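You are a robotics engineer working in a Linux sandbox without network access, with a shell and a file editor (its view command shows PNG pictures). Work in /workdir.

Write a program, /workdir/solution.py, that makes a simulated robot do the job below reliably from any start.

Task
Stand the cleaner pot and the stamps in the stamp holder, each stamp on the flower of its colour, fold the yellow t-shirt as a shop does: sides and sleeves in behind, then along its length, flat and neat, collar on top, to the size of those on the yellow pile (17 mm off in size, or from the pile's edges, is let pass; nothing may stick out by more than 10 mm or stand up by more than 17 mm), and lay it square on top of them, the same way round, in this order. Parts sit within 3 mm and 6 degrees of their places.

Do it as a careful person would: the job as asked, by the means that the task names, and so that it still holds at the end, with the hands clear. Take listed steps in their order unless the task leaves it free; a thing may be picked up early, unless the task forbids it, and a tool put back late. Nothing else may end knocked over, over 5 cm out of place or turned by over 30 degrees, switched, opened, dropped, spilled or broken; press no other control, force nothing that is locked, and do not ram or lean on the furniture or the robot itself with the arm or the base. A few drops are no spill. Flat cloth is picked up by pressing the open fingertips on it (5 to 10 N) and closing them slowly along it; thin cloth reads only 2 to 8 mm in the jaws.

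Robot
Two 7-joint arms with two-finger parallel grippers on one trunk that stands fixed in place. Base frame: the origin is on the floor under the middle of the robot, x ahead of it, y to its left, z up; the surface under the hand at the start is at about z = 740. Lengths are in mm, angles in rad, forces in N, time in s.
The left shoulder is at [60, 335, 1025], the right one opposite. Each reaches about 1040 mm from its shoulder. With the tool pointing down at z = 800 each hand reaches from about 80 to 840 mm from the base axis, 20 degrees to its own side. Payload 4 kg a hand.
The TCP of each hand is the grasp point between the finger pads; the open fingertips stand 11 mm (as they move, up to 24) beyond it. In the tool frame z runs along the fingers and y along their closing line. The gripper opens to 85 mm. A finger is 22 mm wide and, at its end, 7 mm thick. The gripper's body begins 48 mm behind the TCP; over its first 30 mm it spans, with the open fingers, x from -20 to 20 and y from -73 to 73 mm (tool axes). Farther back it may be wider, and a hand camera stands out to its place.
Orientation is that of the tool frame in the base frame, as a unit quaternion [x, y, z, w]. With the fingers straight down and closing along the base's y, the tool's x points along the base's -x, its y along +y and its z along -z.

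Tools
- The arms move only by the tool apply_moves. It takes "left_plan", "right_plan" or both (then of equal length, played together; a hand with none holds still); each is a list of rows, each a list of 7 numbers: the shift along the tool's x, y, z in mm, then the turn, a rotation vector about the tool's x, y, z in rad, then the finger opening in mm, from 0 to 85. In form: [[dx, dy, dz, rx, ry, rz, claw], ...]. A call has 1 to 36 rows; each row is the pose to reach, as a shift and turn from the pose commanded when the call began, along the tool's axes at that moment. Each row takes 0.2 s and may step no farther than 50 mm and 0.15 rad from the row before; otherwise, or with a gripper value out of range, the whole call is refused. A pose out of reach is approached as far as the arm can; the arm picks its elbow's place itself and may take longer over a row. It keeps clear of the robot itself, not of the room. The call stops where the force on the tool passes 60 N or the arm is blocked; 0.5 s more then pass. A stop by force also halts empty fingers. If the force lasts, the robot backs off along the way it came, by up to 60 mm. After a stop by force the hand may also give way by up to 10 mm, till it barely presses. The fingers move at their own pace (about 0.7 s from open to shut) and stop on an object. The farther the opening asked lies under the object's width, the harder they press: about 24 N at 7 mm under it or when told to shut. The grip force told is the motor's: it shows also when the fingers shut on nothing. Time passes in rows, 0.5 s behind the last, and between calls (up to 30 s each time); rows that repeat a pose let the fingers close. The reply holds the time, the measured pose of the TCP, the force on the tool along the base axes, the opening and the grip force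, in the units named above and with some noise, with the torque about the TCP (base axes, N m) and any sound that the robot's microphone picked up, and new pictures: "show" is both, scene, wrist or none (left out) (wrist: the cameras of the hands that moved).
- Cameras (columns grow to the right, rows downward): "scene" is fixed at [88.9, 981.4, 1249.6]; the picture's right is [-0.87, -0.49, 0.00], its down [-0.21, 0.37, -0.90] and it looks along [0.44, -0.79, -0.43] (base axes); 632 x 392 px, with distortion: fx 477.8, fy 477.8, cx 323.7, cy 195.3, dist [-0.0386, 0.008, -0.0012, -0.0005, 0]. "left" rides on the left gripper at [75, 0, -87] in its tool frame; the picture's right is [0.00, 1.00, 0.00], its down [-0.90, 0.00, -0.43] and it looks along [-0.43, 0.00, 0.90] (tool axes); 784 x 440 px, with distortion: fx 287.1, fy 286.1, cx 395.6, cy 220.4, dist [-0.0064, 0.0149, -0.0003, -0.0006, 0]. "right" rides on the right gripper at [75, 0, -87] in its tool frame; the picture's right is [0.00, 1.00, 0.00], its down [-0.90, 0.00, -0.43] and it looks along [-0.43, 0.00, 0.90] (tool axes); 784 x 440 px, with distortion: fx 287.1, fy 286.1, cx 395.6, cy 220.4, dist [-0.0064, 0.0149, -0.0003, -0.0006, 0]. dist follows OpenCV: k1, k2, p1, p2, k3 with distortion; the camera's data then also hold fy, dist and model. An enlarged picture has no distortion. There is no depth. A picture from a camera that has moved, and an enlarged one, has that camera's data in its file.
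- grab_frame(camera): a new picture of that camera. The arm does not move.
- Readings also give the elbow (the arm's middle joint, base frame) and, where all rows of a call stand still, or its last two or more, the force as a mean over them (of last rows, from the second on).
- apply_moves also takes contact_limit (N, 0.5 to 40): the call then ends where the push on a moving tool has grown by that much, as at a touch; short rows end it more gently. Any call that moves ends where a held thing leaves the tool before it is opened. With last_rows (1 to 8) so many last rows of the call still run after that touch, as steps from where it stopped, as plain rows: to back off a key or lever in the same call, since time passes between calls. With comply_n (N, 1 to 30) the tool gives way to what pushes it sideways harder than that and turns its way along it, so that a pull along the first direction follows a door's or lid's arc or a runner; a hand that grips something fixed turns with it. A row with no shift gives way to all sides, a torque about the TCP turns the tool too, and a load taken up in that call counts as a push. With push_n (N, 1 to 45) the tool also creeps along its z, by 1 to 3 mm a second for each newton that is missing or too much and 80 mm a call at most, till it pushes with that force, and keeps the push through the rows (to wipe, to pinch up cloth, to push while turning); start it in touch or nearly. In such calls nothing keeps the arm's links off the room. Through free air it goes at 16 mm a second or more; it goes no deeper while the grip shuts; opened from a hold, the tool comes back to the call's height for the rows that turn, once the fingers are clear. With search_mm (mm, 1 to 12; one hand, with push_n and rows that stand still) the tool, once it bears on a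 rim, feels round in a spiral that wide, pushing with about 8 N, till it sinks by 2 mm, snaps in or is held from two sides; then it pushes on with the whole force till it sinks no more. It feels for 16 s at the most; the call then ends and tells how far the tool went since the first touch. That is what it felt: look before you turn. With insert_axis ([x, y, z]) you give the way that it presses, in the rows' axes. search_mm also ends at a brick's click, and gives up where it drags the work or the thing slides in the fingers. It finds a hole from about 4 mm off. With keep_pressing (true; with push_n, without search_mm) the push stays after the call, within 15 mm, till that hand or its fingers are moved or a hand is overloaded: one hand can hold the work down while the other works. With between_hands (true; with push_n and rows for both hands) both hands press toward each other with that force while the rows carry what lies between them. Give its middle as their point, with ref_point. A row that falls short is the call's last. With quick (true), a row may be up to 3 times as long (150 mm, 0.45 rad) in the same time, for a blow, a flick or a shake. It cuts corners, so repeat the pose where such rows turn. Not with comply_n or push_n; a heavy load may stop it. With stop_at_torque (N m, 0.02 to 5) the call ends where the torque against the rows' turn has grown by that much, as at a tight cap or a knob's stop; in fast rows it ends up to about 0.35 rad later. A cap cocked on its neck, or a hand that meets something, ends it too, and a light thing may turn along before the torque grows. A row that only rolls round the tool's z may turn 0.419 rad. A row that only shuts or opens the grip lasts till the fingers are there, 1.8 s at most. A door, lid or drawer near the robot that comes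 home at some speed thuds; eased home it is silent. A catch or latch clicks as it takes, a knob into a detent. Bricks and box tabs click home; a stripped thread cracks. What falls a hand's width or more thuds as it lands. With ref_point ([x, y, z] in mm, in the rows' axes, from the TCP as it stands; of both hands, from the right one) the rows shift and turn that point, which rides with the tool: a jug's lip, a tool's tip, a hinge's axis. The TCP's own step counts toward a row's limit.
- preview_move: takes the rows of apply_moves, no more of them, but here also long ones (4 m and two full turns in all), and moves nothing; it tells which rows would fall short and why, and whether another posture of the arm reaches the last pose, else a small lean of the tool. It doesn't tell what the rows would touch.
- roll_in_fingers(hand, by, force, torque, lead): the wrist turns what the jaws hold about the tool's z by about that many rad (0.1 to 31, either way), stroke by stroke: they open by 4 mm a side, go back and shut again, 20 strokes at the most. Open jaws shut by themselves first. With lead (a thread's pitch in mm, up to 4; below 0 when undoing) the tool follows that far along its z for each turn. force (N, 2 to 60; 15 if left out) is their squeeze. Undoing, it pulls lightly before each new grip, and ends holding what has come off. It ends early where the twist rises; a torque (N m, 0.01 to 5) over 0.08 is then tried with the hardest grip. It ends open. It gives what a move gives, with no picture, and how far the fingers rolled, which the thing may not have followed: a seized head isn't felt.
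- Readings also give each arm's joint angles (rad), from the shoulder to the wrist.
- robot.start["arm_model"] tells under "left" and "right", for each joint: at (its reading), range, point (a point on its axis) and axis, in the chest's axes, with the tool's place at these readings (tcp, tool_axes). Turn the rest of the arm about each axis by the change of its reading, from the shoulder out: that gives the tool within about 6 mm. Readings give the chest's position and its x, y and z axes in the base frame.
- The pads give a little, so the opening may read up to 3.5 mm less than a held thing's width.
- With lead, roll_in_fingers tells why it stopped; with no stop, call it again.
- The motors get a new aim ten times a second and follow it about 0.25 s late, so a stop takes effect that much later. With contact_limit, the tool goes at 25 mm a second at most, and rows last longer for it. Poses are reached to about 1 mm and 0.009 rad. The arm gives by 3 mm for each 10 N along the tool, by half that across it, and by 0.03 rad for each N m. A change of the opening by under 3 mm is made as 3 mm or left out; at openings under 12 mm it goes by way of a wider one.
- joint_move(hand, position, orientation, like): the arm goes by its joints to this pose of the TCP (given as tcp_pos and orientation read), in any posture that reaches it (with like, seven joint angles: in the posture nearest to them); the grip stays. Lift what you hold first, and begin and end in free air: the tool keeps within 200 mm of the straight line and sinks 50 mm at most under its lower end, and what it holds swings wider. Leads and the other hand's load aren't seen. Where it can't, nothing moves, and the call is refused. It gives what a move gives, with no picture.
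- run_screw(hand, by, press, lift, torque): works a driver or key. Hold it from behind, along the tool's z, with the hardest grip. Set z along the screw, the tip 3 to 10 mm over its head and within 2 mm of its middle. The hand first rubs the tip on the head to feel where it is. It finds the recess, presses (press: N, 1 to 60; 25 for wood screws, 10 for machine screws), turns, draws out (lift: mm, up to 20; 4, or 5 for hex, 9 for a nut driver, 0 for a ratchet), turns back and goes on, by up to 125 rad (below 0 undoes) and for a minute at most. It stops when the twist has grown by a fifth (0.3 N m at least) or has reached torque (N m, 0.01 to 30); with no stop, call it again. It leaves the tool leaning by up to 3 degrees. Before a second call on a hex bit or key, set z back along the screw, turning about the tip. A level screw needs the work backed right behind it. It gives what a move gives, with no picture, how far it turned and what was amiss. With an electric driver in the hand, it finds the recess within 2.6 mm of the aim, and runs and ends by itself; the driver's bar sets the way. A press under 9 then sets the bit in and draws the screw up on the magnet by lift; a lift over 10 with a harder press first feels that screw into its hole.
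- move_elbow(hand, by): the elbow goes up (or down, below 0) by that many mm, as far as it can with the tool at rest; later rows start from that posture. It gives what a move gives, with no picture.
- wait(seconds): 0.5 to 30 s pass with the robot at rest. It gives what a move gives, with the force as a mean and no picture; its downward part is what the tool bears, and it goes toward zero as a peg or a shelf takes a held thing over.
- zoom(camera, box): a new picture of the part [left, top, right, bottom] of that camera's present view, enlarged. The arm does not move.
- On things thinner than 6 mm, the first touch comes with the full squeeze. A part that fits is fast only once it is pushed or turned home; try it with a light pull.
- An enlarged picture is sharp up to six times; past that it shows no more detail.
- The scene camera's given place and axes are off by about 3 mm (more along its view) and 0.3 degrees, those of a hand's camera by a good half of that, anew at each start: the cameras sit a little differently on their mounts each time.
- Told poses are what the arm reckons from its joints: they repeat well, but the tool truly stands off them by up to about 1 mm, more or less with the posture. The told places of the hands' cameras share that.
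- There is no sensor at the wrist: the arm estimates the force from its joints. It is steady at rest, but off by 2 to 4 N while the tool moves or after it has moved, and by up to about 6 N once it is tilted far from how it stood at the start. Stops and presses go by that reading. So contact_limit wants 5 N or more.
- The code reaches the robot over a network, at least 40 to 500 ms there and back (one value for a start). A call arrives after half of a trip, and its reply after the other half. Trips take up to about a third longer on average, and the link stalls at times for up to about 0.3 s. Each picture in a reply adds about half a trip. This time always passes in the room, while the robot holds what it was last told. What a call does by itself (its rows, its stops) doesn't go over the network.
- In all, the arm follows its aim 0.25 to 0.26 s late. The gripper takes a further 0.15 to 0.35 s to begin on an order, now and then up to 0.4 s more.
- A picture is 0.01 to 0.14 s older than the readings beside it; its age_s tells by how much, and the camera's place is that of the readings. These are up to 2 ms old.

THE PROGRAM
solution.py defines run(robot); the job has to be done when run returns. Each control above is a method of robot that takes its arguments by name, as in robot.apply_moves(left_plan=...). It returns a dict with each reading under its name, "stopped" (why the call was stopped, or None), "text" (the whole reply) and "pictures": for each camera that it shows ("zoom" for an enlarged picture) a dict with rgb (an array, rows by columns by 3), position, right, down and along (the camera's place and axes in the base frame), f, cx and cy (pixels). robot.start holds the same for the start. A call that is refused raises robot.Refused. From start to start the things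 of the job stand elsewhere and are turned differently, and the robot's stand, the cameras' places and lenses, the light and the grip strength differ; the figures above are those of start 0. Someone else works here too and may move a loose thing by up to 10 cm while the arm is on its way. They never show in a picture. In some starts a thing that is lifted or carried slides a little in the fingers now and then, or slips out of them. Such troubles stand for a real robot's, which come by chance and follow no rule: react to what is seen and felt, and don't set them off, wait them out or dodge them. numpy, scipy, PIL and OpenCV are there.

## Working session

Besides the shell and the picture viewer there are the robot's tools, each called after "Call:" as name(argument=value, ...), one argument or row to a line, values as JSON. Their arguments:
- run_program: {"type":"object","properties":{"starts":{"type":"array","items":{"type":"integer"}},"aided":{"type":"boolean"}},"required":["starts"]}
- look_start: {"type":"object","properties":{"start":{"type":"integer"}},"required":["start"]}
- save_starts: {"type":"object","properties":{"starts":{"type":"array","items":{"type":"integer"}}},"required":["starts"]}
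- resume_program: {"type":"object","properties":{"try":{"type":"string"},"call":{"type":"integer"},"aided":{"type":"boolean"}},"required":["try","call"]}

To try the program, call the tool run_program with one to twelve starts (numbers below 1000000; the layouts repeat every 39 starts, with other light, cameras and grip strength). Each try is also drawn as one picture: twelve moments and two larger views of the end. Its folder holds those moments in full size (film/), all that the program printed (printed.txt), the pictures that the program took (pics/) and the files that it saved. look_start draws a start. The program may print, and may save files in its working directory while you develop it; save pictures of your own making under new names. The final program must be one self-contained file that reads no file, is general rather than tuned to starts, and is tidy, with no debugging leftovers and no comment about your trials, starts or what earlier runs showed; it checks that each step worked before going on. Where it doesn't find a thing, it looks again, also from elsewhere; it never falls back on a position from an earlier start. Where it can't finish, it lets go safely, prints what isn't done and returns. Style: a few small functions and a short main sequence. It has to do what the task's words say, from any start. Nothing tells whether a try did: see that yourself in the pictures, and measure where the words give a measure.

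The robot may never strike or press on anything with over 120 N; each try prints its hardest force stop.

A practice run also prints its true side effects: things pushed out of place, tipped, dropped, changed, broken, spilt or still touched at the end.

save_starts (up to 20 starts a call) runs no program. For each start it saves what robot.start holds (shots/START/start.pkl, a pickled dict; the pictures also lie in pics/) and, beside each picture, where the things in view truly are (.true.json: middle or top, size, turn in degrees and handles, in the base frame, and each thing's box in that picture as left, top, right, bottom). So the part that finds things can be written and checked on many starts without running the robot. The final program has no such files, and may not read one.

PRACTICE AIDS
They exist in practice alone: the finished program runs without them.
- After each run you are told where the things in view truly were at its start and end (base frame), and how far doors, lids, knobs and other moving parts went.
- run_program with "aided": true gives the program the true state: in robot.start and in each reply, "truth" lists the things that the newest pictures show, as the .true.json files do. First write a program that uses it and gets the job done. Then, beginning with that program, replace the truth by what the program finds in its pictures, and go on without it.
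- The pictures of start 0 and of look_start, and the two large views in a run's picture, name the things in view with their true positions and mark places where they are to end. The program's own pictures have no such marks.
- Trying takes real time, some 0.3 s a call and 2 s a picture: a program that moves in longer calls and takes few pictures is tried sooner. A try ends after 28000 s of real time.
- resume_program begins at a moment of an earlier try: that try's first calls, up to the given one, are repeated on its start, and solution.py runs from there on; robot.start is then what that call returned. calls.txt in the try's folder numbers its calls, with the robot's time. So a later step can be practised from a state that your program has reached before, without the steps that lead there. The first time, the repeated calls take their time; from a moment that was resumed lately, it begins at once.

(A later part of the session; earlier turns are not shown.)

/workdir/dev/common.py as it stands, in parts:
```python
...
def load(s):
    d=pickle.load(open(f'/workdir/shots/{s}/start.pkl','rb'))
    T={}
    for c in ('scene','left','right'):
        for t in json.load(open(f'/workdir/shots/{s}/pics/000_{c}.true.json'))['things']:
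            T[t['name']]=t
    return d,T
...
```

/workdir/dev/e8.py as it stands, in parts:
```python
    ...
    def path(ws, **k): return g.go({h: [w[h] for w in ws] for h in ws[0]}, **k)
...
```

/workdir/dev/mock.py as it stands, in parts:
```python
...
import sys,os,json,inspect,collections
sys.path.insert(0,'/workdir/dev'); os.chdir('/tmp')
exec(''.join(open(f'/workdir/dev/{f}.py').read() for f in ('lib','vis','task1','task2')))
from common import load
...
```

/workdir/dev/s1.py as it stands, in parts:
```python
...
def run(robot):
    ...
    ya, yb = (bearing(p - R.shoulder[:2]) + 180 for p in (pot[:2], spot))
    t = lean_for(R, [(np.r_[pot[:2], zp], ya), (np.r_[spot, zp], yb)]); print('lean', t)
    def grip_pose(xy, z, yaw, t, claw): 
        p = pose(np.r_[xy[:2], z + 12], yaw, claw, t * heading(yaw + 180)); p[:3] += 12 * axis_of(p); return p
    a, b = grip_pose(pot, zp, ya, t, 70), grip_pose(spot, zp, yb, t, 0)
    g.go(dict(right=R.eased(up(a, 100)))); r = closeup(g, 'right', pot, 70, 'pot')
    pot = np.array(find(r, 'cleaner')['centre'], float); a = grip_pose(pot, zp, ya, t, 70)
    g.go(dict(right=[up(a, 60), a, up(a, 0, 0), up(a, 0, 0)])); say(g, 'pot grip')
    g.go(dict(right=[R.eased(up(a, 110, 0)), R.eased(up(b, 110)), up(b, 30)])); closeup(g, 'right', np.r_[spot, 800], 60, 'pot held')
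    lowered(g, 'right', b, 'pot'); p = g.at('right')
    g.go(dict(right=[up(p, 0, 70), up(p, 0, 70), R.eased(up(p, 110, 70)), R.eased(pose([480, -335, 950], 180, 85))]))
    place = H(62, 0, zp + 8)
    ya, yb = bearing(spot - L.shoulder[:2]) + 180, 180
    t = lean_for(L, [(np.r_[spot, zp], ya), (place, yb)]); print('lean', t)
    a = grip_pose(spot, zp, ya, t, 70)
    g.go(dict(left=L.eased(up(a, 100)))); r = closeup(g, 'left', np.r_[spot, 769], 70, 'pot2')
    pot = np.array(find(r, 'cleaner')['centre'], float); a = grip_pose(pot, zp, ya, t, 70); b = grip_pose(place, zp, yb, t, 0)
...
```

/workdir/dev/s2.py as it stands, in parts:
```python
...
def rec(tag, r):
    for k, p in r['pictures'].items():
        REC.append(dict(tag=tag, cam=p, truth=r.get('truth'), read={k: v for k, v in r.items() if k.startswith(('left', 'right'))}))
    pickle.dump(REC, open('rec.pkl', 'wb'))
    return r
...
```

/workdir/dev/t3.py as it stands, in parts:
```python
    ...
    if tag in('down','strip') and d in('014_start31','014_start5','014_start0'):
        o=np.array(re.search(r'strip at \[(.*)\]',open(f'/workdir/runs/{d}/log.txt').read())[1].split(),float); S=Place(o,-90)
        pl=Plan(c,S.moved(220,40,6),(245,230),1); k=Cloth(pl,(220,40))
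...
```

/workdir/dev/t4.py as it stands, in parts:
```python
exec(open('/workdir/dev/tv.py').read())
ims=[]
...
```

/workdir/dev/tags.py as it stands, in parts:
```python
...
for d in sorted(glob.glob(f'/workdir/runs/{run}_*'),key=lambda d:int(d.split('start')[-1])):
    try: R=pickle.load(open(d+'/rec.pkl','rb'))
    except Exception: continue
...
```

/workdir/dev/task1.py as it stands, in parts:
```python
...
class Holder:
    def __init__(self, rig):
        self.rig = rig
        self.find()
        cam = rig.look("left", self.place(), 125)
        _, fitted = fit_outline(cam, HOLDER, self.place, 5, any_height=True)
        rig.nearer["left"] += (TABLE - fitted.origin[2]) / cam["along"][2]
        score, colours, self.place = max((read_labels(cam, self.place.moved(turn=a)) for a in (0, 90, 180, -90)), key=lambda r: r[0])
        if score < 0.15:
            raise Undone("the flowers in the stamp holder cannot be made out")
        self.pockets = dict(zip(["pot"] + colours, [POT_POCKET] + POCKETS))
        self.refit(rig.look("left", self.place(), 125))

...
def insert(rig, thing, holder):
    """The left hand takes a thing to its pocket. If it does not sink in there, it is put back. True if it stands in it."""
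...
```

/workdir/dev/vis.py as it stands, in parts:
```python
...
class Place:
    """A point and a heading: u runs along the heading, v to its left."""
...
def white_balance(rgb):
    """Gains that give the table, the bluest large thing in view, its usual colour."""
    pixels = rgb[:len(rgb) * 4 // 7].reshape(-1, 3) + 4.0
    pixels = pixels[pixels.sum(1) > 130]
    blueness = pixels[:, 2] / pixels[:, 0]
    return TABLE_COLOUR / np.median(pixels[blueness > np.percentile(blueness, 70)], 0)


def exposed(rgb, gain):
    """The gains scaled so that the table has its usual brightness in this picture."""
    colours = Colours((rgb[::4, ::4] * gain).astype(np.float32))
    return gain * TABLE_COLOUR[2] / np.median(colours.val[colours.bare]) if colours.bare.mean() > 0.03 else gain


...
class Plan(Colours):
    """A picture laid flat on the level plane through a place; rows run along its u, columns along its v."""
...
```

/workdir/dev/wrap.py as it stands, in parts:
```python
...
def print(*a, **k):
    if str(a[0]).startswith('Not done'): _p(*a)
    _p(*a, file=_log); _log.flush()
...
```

```bash
cd /workdir; cat > dev/tv.py <<'E'
import sys,glob,pickle,time,numpy as np,cv2,os
sys.path.insert(0,'/workdir/dev'); os.chdir('/tmp')
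exec(''.join(open(f'/workdir/dev/{f}.py').read() for f in ('lib','vis','task1','task2')))
np.set_printoptions(precision=1,suppress=True,linewidth=200)
def load_rec(d):
    R=[]
    with open(d+'/rec.pkl','rb') as f:
        while True:
            try: x=pickle.load(f)
            except EOFError: return R
            R+=x if isinstance(x,list) else [x]
def recs(pat):
    for d in sorted(glob.glob('/workdir/runs/'+pat)):
        if not os.path.exists(d+'/rec.pkl'): continue
        gain={}
        for i,r in enumerate(load_rec(d)):
            c=r['cam']
            if 'gain' not in c and r['tag']!='snap':
                hand=r['hand']='right' if i==1 or r['tag'] in('pot','pot held','down','strip','final') else 'left'
                gain.setdefault(hand,white_balance(c['rgb'])); c['gain']=exposed(c['rgb'],gain[hand]); c['claw']=85 if r['tag'] in ('survey','holder','end','down','strip','packet','final') else 45
            r['T']={t['name'].split()[0] if 'stamp holder' not in t['name'] else 'holder':t for t in (r['truth'] or [])[::-1]}
            yield d.split('/')[-1],r
def sheet(items,cols,w,h=None,name='s'):
    h=h or w*440//784; ims=[]
    for label,a in items:
        a=a[...,::-1] if a.dtype==np.uint8 else np.clip(a[...,::-1]*255,0,255).astype(np.uint8)
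        s=min(w/a.shape[1],h/a.shape[0]); a=cv2.resize(np.ascontiguousarray(a),None,fx=s,fy=s,interpolation=cv2.INTER_AREA)[:h,:w]; im=np.zeros((h,w,3),np.uint8); im[:a.shape[0],:a.shape[1]]=a
        cv2.putText(im,label,(3,13),0,.45,(0,0,255),1,cv2.LINE_AA); ims.append(im)
    while len(ims)%cols: ims.append(np.zeros_like(ims[0]))
    cv2.imwrite(f'/workdir/viz/{name}.png',np.vstack([np.hstack(ims[i:i+cols]) for i in range(0,len(ims),cols)]))
E
cat > dev/show.py <<'E'
"""show.py cols w RUN_START:n,n,.. | RUN:tagsuffix[k]  [crop=l,t,r,b]"""
exec(open('/workdir/dev/tv.py').read())
items=[]; crop=None
for a in sys.argv[3:]:
    if a.startswith('crop='): crop=[int(v) for v in a[5:].split(',')]; continue
    pat,what=a.split(':'); pat=pat.replace('_','_start') if '_' in pat else pat+'_*'
    by={}
    for d,r in recs(pat): by.setdefault(d,[]).append(r)
    for d,R in by.items():
        for w in what.split(','):
            if w.isdigit(): rs=[r for r in R if r['n']==int(w)]
            else:
                tag,k=(w.split('@')+[None])[:2]; rs=[r for r in R if r['tag'].endswith(tag)]
                if k is not None: rs=rs[int(k):][:1]
            for r in rs:
                im=r['cam']['rgb']
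                if crop and 'dist' in r['cam']: im=im[crop[1]:crop[3],crop[0]:crop[2]]
                items.append((f"{d.split('start')[1]} #{r['n']} {r['tag'].split('/')[-1]}",im))
w=int(sys.argv[2]); sheet(items,int(sys.argv[1]),w,crop and w*(crop[3]-crop[1])//(crop[2]-crop[0]))
E
for s in 39 62; do echo == $s; sed -n 2,9p runs/015_start$s/log.txt | cut -c1-200; done; echo == 41; tail -12 runs/015_start41/log.txt | cut -c1-200; echo == 66;  tail -12 runs/015_start66/log.txt | cut -c1-200;
```

```text
== 39
[20s 22r #6] search  -> P(626.0,399.0,740,0.0) 
[23s 28r #8] refit  -> True ('P(622.0,400.0,740,-0.1)', 0.0, {'centre': [621.0, 400.0, 751.0], 'yaw': -90.0, 'tilt': 0})
[23s 31r #10] refit  -> True ('P(621.8,399.9,740,-0.1)', np.float64(0.3), {'centre': [621.0, 400.0, 751.0], 'yaw': -90.0, 'tilt': 0})
[29s 40r #13] search  -> P(864.0,-784.5,740,0.0) 
[32s 45r #15] search  -> P(378.0,-245.7,740,0.0) 
[38s 52r #17] fit  -> None ('pot', {'centre': [707.0, -271.0, 769.0], 'yaw': 169.0, 'tilt': 0})
[38s 52r #17] bring_nearer  -> None 
[42s 57r #19] search  -> P(866.0,-789.9,740,0.0) 
== 62
[18s 20r #6] search  -> P(666.0,726.0,740,0.0) 
[23s 26r #8] refit  -> False ('P(666.0,726.0,740,0.0)', 0.0, None)
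[27s 32r #10] search  -> P(666.0,726.6,740,0.0) 
[30s 37r #12] refit  -> False ('P(666.0,726.6,740,0.0)', 0.0, None)
[34s 41r #14] search  -> P(666.0,726.4,740,0.0) 
[38s 47r #16] refit  -> False ('P(666.0,726.4,740,0.0)', 0.0, None)
Not done: the stamp holder cannot be made out
== 41
[107s 149r #65] fit  -> P(298.3,139.2,740,9.5) ('pink', {'centre': [299.0, 139.0, 764.0], 'yaw': -81.0, 'tilt': 0})
[112s 155r #69] fit  -> None ('pink', {'centre': [298.0, 139.0, 842.0], 'yaw': -81.0, 'tilt': 0})
[114s 160r #71] refit  -> True ('P(570.7,300.1,740,0.2)', np.float64(0.5), {'centre': [571.0, 300.0, 751.0], 'yaw': -90.0, 'tilt': 0})
[119s 165r #74] lower  -> 4.20 (array([ 0.2, -0.3,  4.2,  0.1,  0.1,  0.1]), 23.5)
[126s 175r #78] lower  -> -0.20 (array([ 0.8,  1. , -0.2, -0. ,  0.1, -0.1]), 23.5)
[131s 181r #81] search  -> P(622.0,770.1,740,-10.0) 
[135s 186r #83] refit  -> False ('P(622.0,770.1,740,-10.0)', np.float64(0.5), None)
[139s 191r #85] search  -> P(622.0,770.2,740,-10.0) 
[142s 196r #87] refit  -> False ('P(622.0,770.2,740,-10.0)', np.float64(0.5), None)
[146s 201r #89] search  -> P(626.0,767.4,740,-10.0) 
[150s 205r #91] refit  -> False ('P(626.0,767.4,740,-10.0)', np.float64(0.5), None)
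Not done: the stamp holder cannot be made out
== 66
[150s 195r #79] fit  -> None ('pink', {'centre': [398.0, 151.0, 764.0], 'yaw': -22.0, 'tilt': 0})
[150s 195r #79] insert  -> False 
[153s 200r #81] search  -> P(404.0,152.0,740,0.0) 
[157s 204r #83] fit  -> None ('pink', {'centre': [398.0, 151.0, 764.0], 'yaw': -22.0, 'tilt': 0})
[157s 204r #83] insert  -> False 
[160s 208r #85] search  -> P(404.0,152.8,740,0.0) 
[164s 213r #87] fit  -> None ('pink', {'centre': [398.0, 151.0, 764.0], 'yaw': -22.0, 'tilt': 0})
[164s 213r #87] insert  -> False 
[168s 217r #89] search  -> P(404.0,154.4,740,0.0) 
[171s 222r #91] fit  -> None ('pink', {'centre': [398.0, 151.0, 764.0], 'yaw': -22.0, 'tilt': 0})
[171s 222r #91] insert  -> False 
Not done: the pink stamp does not go into the holder
```

```bash
cd /workdir; python3 dev/show.py 3 520 015_39:6,13,17 015_62:6 015_41:69,71,81 015_66:91 015_46:pick@-1; grep -h "lower" runs/015_*/log.txt | sed 's/.*lower  -> //' | awk '{printf "%s ", $1}'; echo; grep -c "fit  -> None" runs/015_*/log.txt; grep -n "red" runs/015_start46/log.txt | head -12 | cut -c1-170; grep "!!" runs/015_*/log.txt | cut -c1-330
```

```text
0.00 0.00 0.04 4.20 -0.20 -0.11 0.20 -0.50 0.10 7.30 -0.50 6.70 -0.80 -0.20 7.20 -0.20 7.30 0.00 6.90 0.50 7.40 -0.10 7.10 -0.40 0.20 7.60 0.10 -0.10 5.00 0.20 -0.10 0.41 8.30 0.40 8.10 0.40 0.00 -0.09 0.11 0.10 7.70 -0.10 7.30 -0.10 7.80 0.30 -0.30 -0.00 7.50 0.10 7.10 0.20 7.20 -0.90 7.40 -0.60 7.70 0.00 7.90 -0.20 -0.10 8.50 0.10 -0.00 0.00 -0.05 0.00 -0.10 -0.11 -0.20 0.40 7.70 0.10 7.30 0.60 7.20 0.30 16.10 6.60 7.50 1.20 -0.10 0.20 -0.05 0.28 0.00 -0.10 8.40 -0.60 7.40 -1.10 8.10 -0.70 -0.00 9.10 0.40 8.00 -0.60 7.60 -0.90 -0.10 7.10 -1.10 7.91 0.30 8.20 -0.30 0.00 8.60 0.90 -0.10 0.05 -0.20 -0.30 0.00 -0.30 -0.30 -0.30 -0.60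 -0.80 0.20 6.60 0.40 8.40 0.40 -0.20 
runs/015_start39/log.txt:8
runs/015_start41/log.txt:3
runs/015_start44/log.txt:14
runs/015_start46/log.txt:13
runs/015_start51/log.txt:17
runs/015_start52/log.txt:12
runs/015_start54/log.txt:8
runs/015_start62/log.txt:0
runs/015_start63/log.txt:16
runs/015_start66/log.txt:9
runs/015_start70/log.txt:8
runs/015_start76/log.txt:9
58:[218s 295r #139] fit  -> P(337.3,517.6,740,18.5) ('red', {'centre': [336.0, 517.0, 764.0], 'yaw': -72.0, 'tilt': 0})
59:[220s 298r #141] fit  -> P(337.1,518.0,740,18.6) ('red', {'centre': [336.0, 517.0, 764.0], 'yaw': -72.0, 'tilt': 0})
60:[225s 303r #145] fit  -> None ('red', {'centre': [335.0, 517.0, 842.0], 'yaw': -72.0, 'tilt': 1})
61:  !! #146 apply_moves insert stopped in row 6 (left hand): the held thing left the tool; the commanded pose is now the measured one []
67:[308s 390r #191] fit  -> None ('red', {'centre': [506.0, 392.0, 776.0], 'yaw': 45.0, 'tilt': 97})
70:[374s 467r #225] fit  -> None ('red', {'centre': [506.0, 392.0, 776.0], 'yaw': 45.0, 'tilt': 97})
73:[441s 546r #259] fit  -> None ('red', {'centre': [506.0, 392.0, 776.0], 'yaw': 45.0, 'tilt': 97})
76:[510s 626r #293] fit  -> None ('red', {'centre': [506.0, 392.0, 776.0], 'yaw': 45.0, 'tilt': 97})
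79:[582s 707r #327] fit  -> None ('red', {'centre': [506.0, 392.0, 776.0], 'yaw': 45.0, 'tilt': 97})
82:[653s 792r #361] fit  -> None ('red', {'centre': [506.0, 392.0, 776.0], 'yaw': 45.0, 'tilt': 97})
85:[725s 877r #395] fit  -> None ('red', {'centre': [506.0, 392.0, 776.0], 'yaw': 45.0, 'tilt': 97})
87:Not done: the red stamp does not go into the holder
runs/015_start46/log.txt:  !! #146 apply_moves insert stopped in row 6 (left hand): the held thing left the tool; the commanded pose is now the measured one []
runs/015_start51/log.txt:  !! #386 apply_moves fold_shirt None ['left hand out of reach, approached as far as the arm can: row 21 (row 21: the arm would meet the other arm; short by 18.0 mm and 0.017 rad)']
runs/015_start51/log.txt:  !! #389 apply_moves fold_shirt None ['left hand out of reach, approached as far as the arm can: row 1 (row 1: the arm would meet the other arm; short by 17.0 mm and 0.0 rad)']
```

View /workdir/viz/s.png

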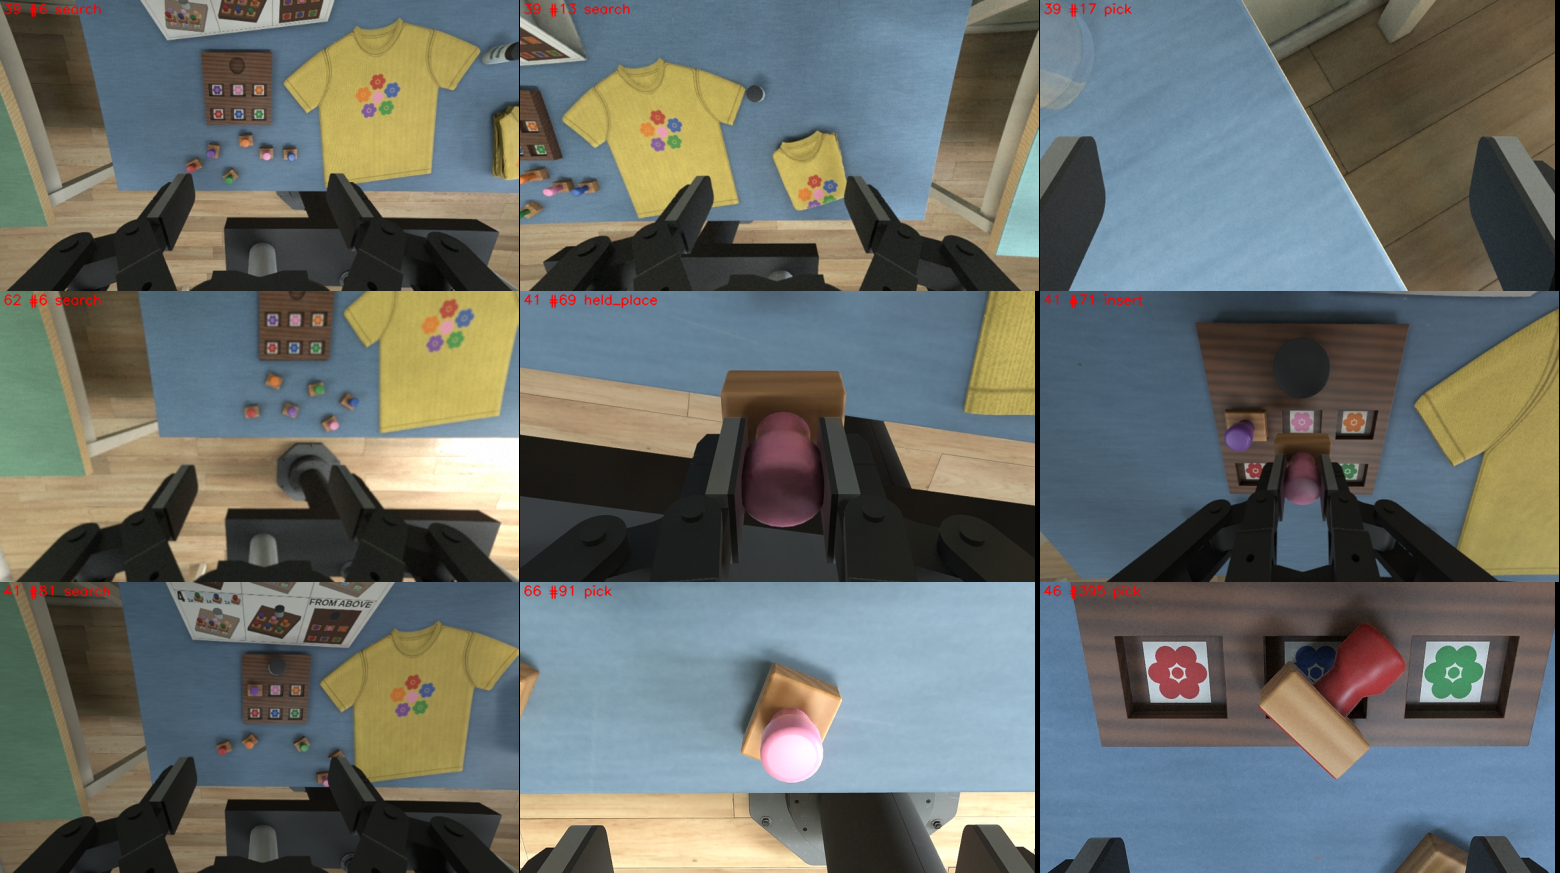

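```bash
cd /workdir; for s in 44 52 63 76 51; do echo == $s; head -1 runs/015_start$s/log.txt; grep -A100 find_pile runs/015_start$s/log.txt | grep -v "search\|follow\|turn_over\|fold_" | sed "s/\[[0-9]*s [0-9]*r //; s/'corners.*'top_z'/top/; s/, 'neck.*//; s/\.0,/,/g; s/  */ /g" | cut -c1-260; done;  python3 dev/show.py 3 520 015:measure
```

```text
== 44
layout 0 {'anchor': 1, 'open3': 36, 'inset3': 0, 'roll3': 6, 'wipe': 20, 'land3': 18, 'way4': 'v', 'open4': 44, 'inset4': 0, 'roll4': 15, 'force4': 8}
#305] find_pile -> P(413.5,-276.7,775,4.5) {'centre': [414, -280, 771.0], 'yaw': -85, 'tilt': 0}
#309] find_shirt -> P(298.3,18,740,9.0) 
#312] pinch -> 3.20 l aim[304.5 119.2 740. 0. 0. 189. 28. ] got[-0.1 0.1 2.6] w3.2 r aim[675.9 178. 740. 17.8 2.8 189. 28. ] got[1.4 1.2 5.9] w4.0
#318] measure -> Cloth P(480,308.3,740,-90.0) area 117671 u 3..434 v 18:-95..165 111:-95..165 204:-96..164 296:-95..231 389:-99..180 ends -74:3..427 0:4..427 74:3..430 {top: 761.0
#321] pinch -> 2.80 l aim[643.6 289.9 740. 0. 0. 90. 36. ] got[-16.4 -0.6 2.2] w2.8 r aim[718.6 -14.7 740. 1.1 3.8 254. 36. ] got[-15. 6. 3.5] w4.0
#326] measure -> Cloth P(480,308.3,740,-90.0) area 75007 u -2..434 v 13:-93..85 107:-92..82 201:-94..80 295:-94..76 389:-97..74 ends -74:-0..425 0:2..425 74:-3..430 {top: 764.0
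#326] squared -> Cloth P(477.4,311.2,740,-91.3) area 75007 u 0..437 v 15:-90..88 109:-87..87 203:-87..86 297:-85..85 392:-86..85 ends -74:5..422 0:5..428 74:-2..436 
#329] pinch -> 2.40 l aim[ 394. -108.7 740. 16.1 5.6 178.7 36. ] got[ 1.1 15.5 3.9] w4.0 r aim[ 541.6 -126.8 740. 0.1 6. 178.7 36. ] got[ 1.8 18. 4. ] w2.4
#334] measure -> Cloth P(472.4,87.2,740,88.7) area 34619 u 27..241 v 42:-88..90 80:-90..85 119:-92..83 158:-92..83 196:-94..83 ends -74:25..233 0:27..233 74:33..229 {top: 775.0
#334] squared -> Cloth P(472.7,116.7,740,86.5) area 34619 u -0..210 v 15:-88..90 52:-88..87 90:-89..86 128:-88..89 165:-88..89 ends -74:-2..201 0:-2..203 74:1..203 
#337] pinch -> 0.00 l aim[393.1 303.9 745. 16.9 31. 266.5 44. ] got[22. -0.7 5.9] w6.4 r aim[572.2 293. 745. -9.8 35.7 266.5 44. ] got[-18.4 6.1 7.9] w0.0
#338] stack -> False 
Not done: the t-shirt is not on the pile
onpile [200.4 563.7 22.1 592.8 2.5 407.8 170.3 372.5] 775.0 {'centre': [414, -280, 771.0], 'yaw': -85, 'tilt': 0}
== 52
layout 22 {'anchor': 1, 'open3': 36, 'inset3': 0, 'roll3': 6, 'wipe': 20, 'land3': 18, 'way4': 'v', 'open4': 44, 'inset4': 0, 'roll4': 15, 'force4': 8}
#260] find_pile -> P(627.1,-348.9,775,-11.5) {'centre': [629, -351, 771.0], 'yaw': -103, 'tilt': 0}
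#264] find_shirt -> P(397.7,-35.5,740,9.0) 
#267] pinch -> 3.60 l aim[404. 65.7 740. 2. 0.3 189. 28. ] got[ 1.8 -0.6 2.8] w4.3 r aim[775.4 124.5 740. 26.7 4.2 189. 28. ] got[0.6 0.6 7.1] w3.6
#273] measure -> Cloth P(480,236.1,740,-90.0) area 114522 u 3..433 v 18:-101..150 110:-100..151 203:-100..153 296:-99..225 388:-100..171 ends -74:7..427 0:5..427 74:3..424 {top: 759.0
#276] pinch -> 3.20 l aim[628. 219.1 740. 0. 0. 90. 36. ] got[-15.8 0. 2.3] w3.2 r aim[713.8 -92.9 740. 0. 0. 254. 36. ] got[-14.9 4.8 2.4] w3.2
#281] measure -> Cloth P(480,236.1,740,-90.0) area 76905 u 1..434 v 16:-99..86 109:-97..83 202:-98..82 296:-96..81 389:-96..80 ends -74:7..426 0:4..426 74:-2..425 {top: 765.0
#281] squared -> Cloth P(473.4,235.3,740,-90.3) area 76905 u -0..433 v 15:-92..93 108:-90..90 202:-91..89 295:-88..89 388:-88..88 ends -74:7..424 0:4..425 74:-2..426 
#284] pinch -> 0.00 l aim[ 397.5 -187.9 740. 16. 5.9 179.7 36. ] got[ 1. 15.5 3.3] w0.0 r aim[ 545.5 -191. 740. 0. 6. 179.7 36. ] got[ 1.1 18.1 3.4] w1.3
Not done: the t-shirt is not folded along its length
== 63
layout 3 {'anchor': 1, 'open3': 36, 'inset3': 0, 'roll3': 6, 'wipe': 20, 'land3': 18, 'way4': 'v', 'open4': 44, 'inset4': 0, 'roll4': 15, 'force4': 8}
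#364] find_pile -> P(636.6,-481.7,775,-24.5) {'centre': [636, -485, 771.0], 'yaw': -115, 'tilt': 0}
#368] find_shirt -> P(448.9,-131.5,740,9.0) 
#371] pinch -> 3.10 l aim[455.1 -30.2 740. 0. 0. 189. 28. ] got[ 0.7 -0.8 2.7] w3.1 r aim[826.5 28.6 740. 24.7 3.9 189. 28. ] got[ 2.9 -0. 6.6] w3.7
#377] measure -> Cloth P(528.9,164.8,740,-90.0) area 117332 u 2..430 v 17:-97..166 109:-96..165 201:-97..163 293:-95..227 385:-98..184 ends -74:1..423 0:3..423 74:3..425 {top: 759.0
#380] pinch -> 1.90 l aim[692.7 147.6 740. 0. 0. 90. 36. ] got[-15.8 0. 2.7] w2.8 r aim[ 768.5 -168.2 740. 1.4 4.8 254. 36. ] got[-14.7 4.7 2.9] w1.9
#385] measure -> Cloth P(528.9,164.8,740,-90.0) area 75878 u -2..431 v 13:-98..82 106:-94..82 200:-95..82 293:-93..82 386:-94..80 ends -74:-1..421 0:1..422 74:-4..427 {top: 772.0
#385] squared -> Cloth P(522.7,165.8,740,-90.0) area 75878 u -1..432 v 14:-92..88 107:-88..88 201:-89..88 294:-87..88 387:-88..86 ends -74:1..415 0:1..423 74:-2..429 
#388] pinch -> 0.30 l aim[ 448.4 -249.2 740. 16. 6. 180. 36. ] got[ 1.1 15.7 4.3] w3.1 r aim[ 596.4 -263.3 740. 0. 6. 180. 36. ] got[ 1.1 16.7 3.4] w0.3
Not done: the t-shirt is not folded along its length
== 76
layout 9 {'anchor': 1, 'open3': 36, 'inset3': 0, 'roll3': 6, 'wipe': 20, 'land3': 18, 'way4': 'v', 'open4': 44, 'inset4': 0, 'roll4': 15, 'force4': 8}
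#188] find_pile -> P(565.1,-305.8,775,-1.5) {'centre': [564, -310, 771.0], 'yaw': -92, 'tilt': 0}
#192] find_shirt -> P(452.1,18.2,740,9.0) 
#195] pinch -> 3.60 l aim[458.4 119.4 740. 14.8 2.3 189. 28. ] got[ 1.3 -1.6 4.5] w4.0 r aim[829.8 178.2 740. 45.4 7.2 189. 28. ] got[0.2 0.8 9.6] w3.6
#201] measure -> Cloth P(532.1,279.2,740,-90.0) area 108586 u 10..428 v 25:-103..63 114:-104..195 204:-105..165 293:-101..197 383:-96..144 ends -74:7..425 0:17..418 74:35..416 {top: 777.0
#204] pinch -> 2.30 l aim[735.3 185.4 740. 0. 0. 90. 36. ] got[-15.8 0.6 2. ] w2.3 r aim[737.7 -41.8 740. 1.7 5.8 254. 36. ] got[-14.2 5.5 2.7] w2.3
#209] measure -> Cloth P(532.1,279.2,740,-90.0) area 76718 u 8..432 v 23:-104..61 114:-106..89 205:-106..87 296:-102..81 387:-96..78 ends -74:8..426 0:18..419 74:33..417 {top: 781.0
#209] squared -> Cloth P(523.1,267,740,-90.2) area 76718 u -4..420 v 11:-95..74 102:-97..98 193:-96..97 284:-92..91 375:-86..89 ends -74:-5..413 0:5..405 74:19..410 
#212] pinch -> 0.00 l aim[ 447.5 -145.8 740. 16. 5.9 179.8 36. ] got[ 2.3 15.9 3.7] w0.0 r aim[ 595.5 -142.8 740. 0. 6. 179.8 36. ] got[ 1.2 17.7 2.9] w2.7
Not done: the t-shirt is not folded along its length
== 51
layout 23 {'anchor': 1, 'open3': 36, 'inset3': 0, 'roll3': 6, 'wipe': 20, 'land3': 18, 'way4': 'v', 'open4': 44, 'inset4': 6, 'roll4': 15, 'force4': 8}
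#364] find_pile -> P(613.9,-563.3,775,22.5) {'centre': [612, -565, 771.0], 'yaw': -68, 'tilt': 0}
#368] find_shirt -> P(451.8,-186.1,740,9.0) 
#371] pinch -> 3.60 l aim[458.1 -84.9 740. 0. 0. 189. 28. ] got[ 2.2 -1.3 2. ] w4.1 r aim[829.4 -26.1 740. 20.7 3.3 189. 28. ] got[1.2 0.7 6.5] w3.6
#377] measure -> Cloth P(531.8,112.2,740,-90.0) area 116332 u -1..430 v 14:-98..155 107:-98..156 200:-98..156 292:-97..226 385:-101..179 ends -74:-0..424 0:-1..423 74:-2..423 {top: 761.0
#380] pinch -> 2.40 l aim[684.6 100. 740. 0. 0. 90. 36. ] got[-14.8 -0.6 2.2] w2.8 r aim[ 768.6 -216.8 740. 0.8 2.9 254. 36. ] got[-12.7 4.4 3. ] w2.4
#385] measure -> Cloth P(531.8,112.2,740,-90.0) area 76624 u -4..431 v 11:-94..86 105:-94..85 198:-95..83 292:-94..81 386:-98..77 ends -74:-2..422 0:-3..422 74:-7..423 {top: 768.0
#385] squared -> Cloth P(528.4,116.8,740,-90.8) area 76624 u -1..436 v 14:-90..90 108:-89..90 203:-89..89 297:-86..89 391:-89..86 ends -74:4..424 0:2..428 74:-3..431 
Not done: an arm cannot get to its place
```

View /workdir/viz/s.png

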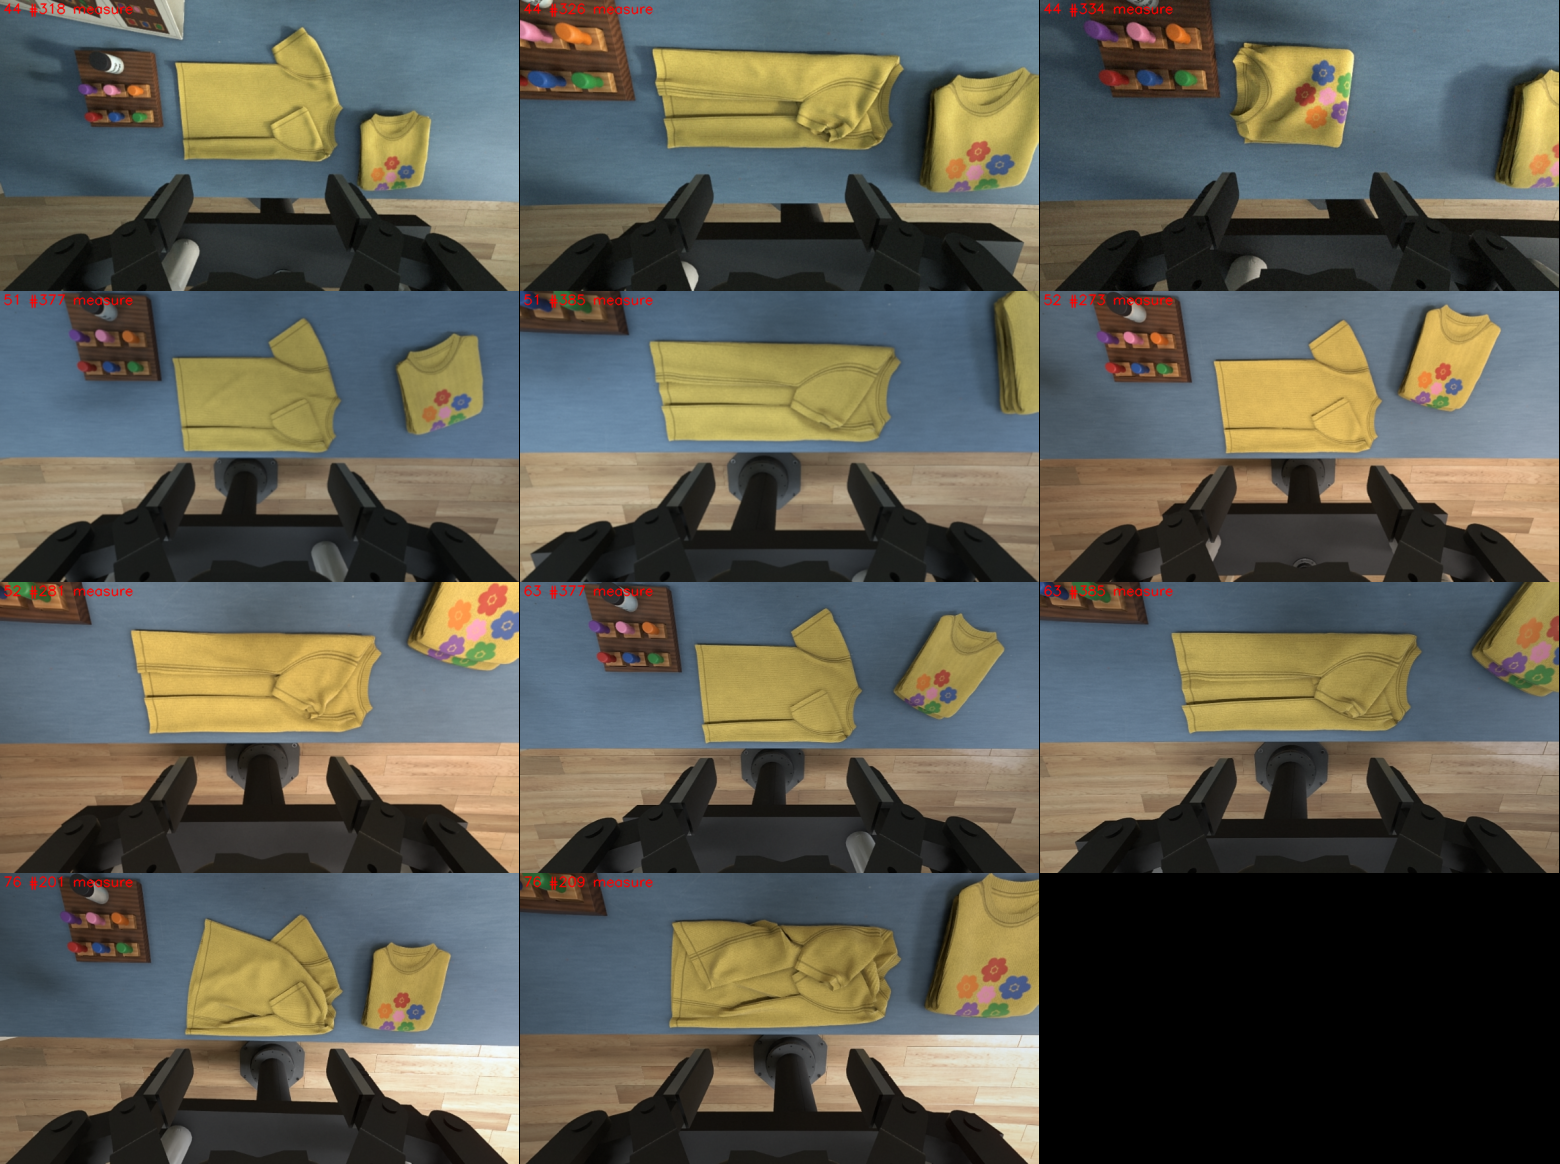

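```bash
cd /workdir; ls runs/015_start76/film; grep -n "follow" runs/015_start76/log.txt | head -1; sed -n 193,201p runs/015_start76/calls.txt | cut -c1-120; cat dev/var.txt; grep -h "neck" runs/015_start{44,52,63,51}/log.txt | sed "s/.*'corners'/c/" | cut -c1-200; python3 dev/show.py 2 784 015_76:201 015_44:334 crop=180,0,620,290
```

```text
00_0s.png
01_29s.png
02_45s.png
03_72s.png
04_90s.png
05_115s.png
06_137s.png
07_178s.png
08_209s.png
09_263s.png
10_317s.png
11_381s.png
83:[330s 536r #197] follow  -> True l[440.5 258.1 753.3   9.4   5.5  89.8] w2.1 r[ 440.9 -120.5  752.3   20.2   -8.5   90.1] w3.6
193 306.3 s apply_moves
194 307.7 s apply_moves
195 316.7 s apply_moves
196 324.9 s apply_moves
197 330.5 s apply_moves
198 332.7 s apply_moves
199 336.3 s apply_moves
200 339.8 s apply_moves
201 339.9 s grab_frame
1c: [[703.0, -48.0, 745.0], [643.0, 302.0, 753.0], [383.0, 303.0, 747.0], [390.0, -108.0, 750.0]], 'top_z': 761.0, 'neck': [482.0, -125.0, 742.0]}
c: [[533.0, -141.0, 742.0], [564.0, 302.0, 742.0], [386.0, 305.0, 746.0], [392.0, -105.0, 750.0]], 'top_z': 764.0, 'neck': [484.0, -123.0, 742.0]}
c: [[569.0, 301.0, 752.0], [389.0, 316.0, 742.0], [384.0, 130.0, 767.0], [554.0, 108.0, 745.0]], 'top_z': 775.0, 'neck': [494.0, 320.0, 753.0]}
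c: [[718.0, -105.0, 742.0], [628.0, 237.0, 753.0], [379.0, 232.0, 744.0], [390.0, -188.0, 750.0]], 'top_z': 759.0, 'neck': [477.0, -195.0, 742.0]}
c: [[553.0, -189.0, 751.0], [565.0, 235.0, 752.0], [381.0, 232.0, 743.0], [394.0, -186.0, 750.0]], 'top_z': 765.0, 'neck': [481.0, -193.0, 742.0]}
c: [[771.0, -184.0, 744.0], [693.0, 160.0, 752.0], [428.0, 161.0, 742.0], [447.0, -259.0, 746.0]], 'top_z': 759.0, 'neck': [528.0, -265.0, 742.0]}
c: [[599.0, -268.0, 745.0], [610.0, 163.0, 752.0], [431.0, 162.0, 742.0], [451.0, -257.0, 746.0]], 'top_z': 772.0, 'neck': [532.0, -263.0, 742.0]}
c: [[768.0, -228.0, 743.0], [682.0, 116.0, 753.0], [430.0, 110.0, 750.0], [437.0, -306.0, 747.0]], 'top_z': 761.0, 'neck': [527.0, -314.0, 742.0]}
c: [[598.0, -315.0, 743.0], [612.0, 114.0, 753.0], [433.0, 110.0, 750.0], [442.0, -305.0, 747.0]], 'top_z': 768.0, 'neck': [532.0, -312.0, 742.0]}
```

View /workdir/viz/s.png

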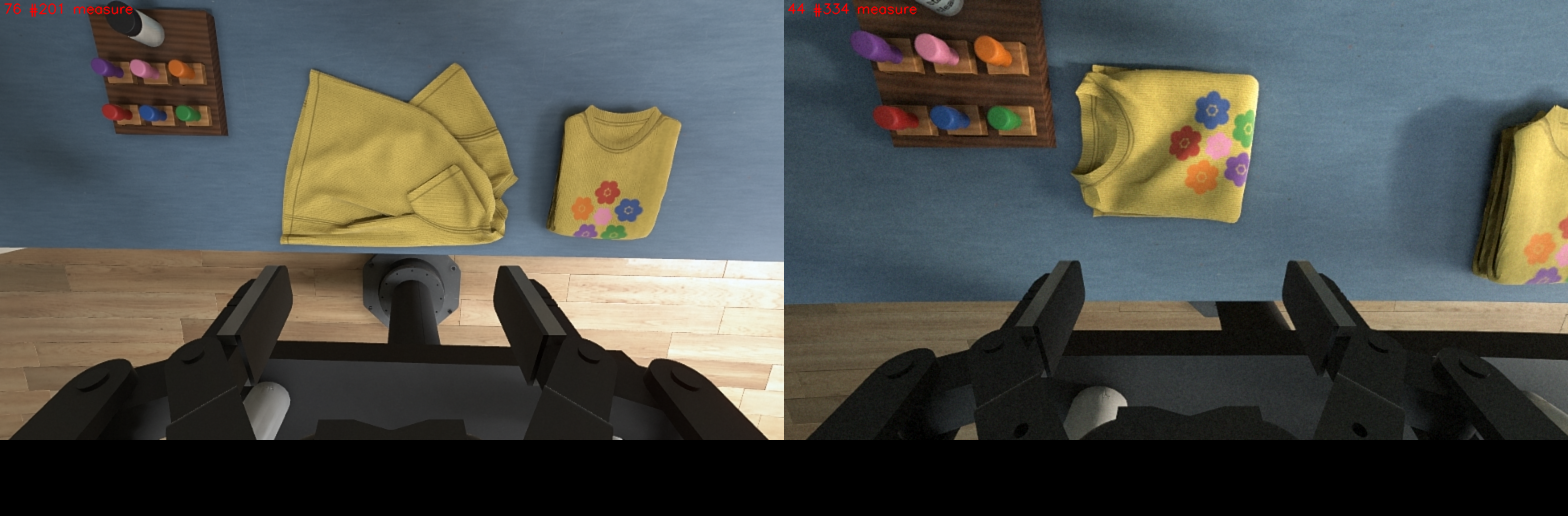

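```bash
cd /workdir; grep -h -m1 "follow" runs/015_start{44,52,63,51}/log.txt | cut -c20-; cat > dev/t5.py <<'E'
exec(open('/workdir/dev/tv.py').read())
A=[];items=[]
for d,r in recs('01[345]*'):
    c,T=r['cam'],r['T']
    if 'cleaner' in T and T['cleaner']['tilt']==0 and r['tag']!='snap' and T['cleaner']['centre'][2]<772:
        p=Plan(c,Place(np.r_[T['cleaner']['centre'][:2],797]),(10,10),1)
        if p.seen.all(): A.append([np.median(p.hue),np.median(p.sat),np.median(p.val),p.bare.mean()])
    if r['tag'].endswith('held_place') and len(items)<400: items.append((d[9:]+' '+str(r['n']),c['rgb']))
A=np.array(A); print(len(A)); np.set_printoptions(precision=2); print(np.percentile(A,[0,5,25,50,75,95,100],axis=0))
print(len(items)); sheet(items[::7][:16],4,390)
E
python3 dev/t5.py
```

```text
llow  -> True l[388.6 286.4 752.9   5.4   4.4  90.1] w2.4 r[389.8 -90.9 751.9  22.9  -8.9  90. ] w3.6
llow  -> True l[387.4 211.9 752.7  10.5   8.9  90.3] w3.2 r[ 389.2 -160.9  752.    15.6  -10.1   90. ] w3.2
llow  -> True l[437.4 142.3 752.   18.    8.9  89.8] w1.2 r[ 438.2 -230.4  752.3   10.9   -6.6   89.5] w3.1
ollow  -> True l[442.2  90.4 751.   22.5   8.1  89.9] w3.2 r[ 438.7 -284.2  753.2    7.7   -3.5   89.8] w3.2
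103
[[ 81.38   0.02   0.16   0.  ]
 [208.87   0.04   0.19   0.  ]
 [212.26   0.07   0.24   0.  ]
 [215.98   0.08   0.25   0.  ]
 [220.32   0.1    0.34   0.  ]
 [226.42   0.13   0.38   0.  ]
 [292.22   0.15   0.43   0.  ]]
89
```

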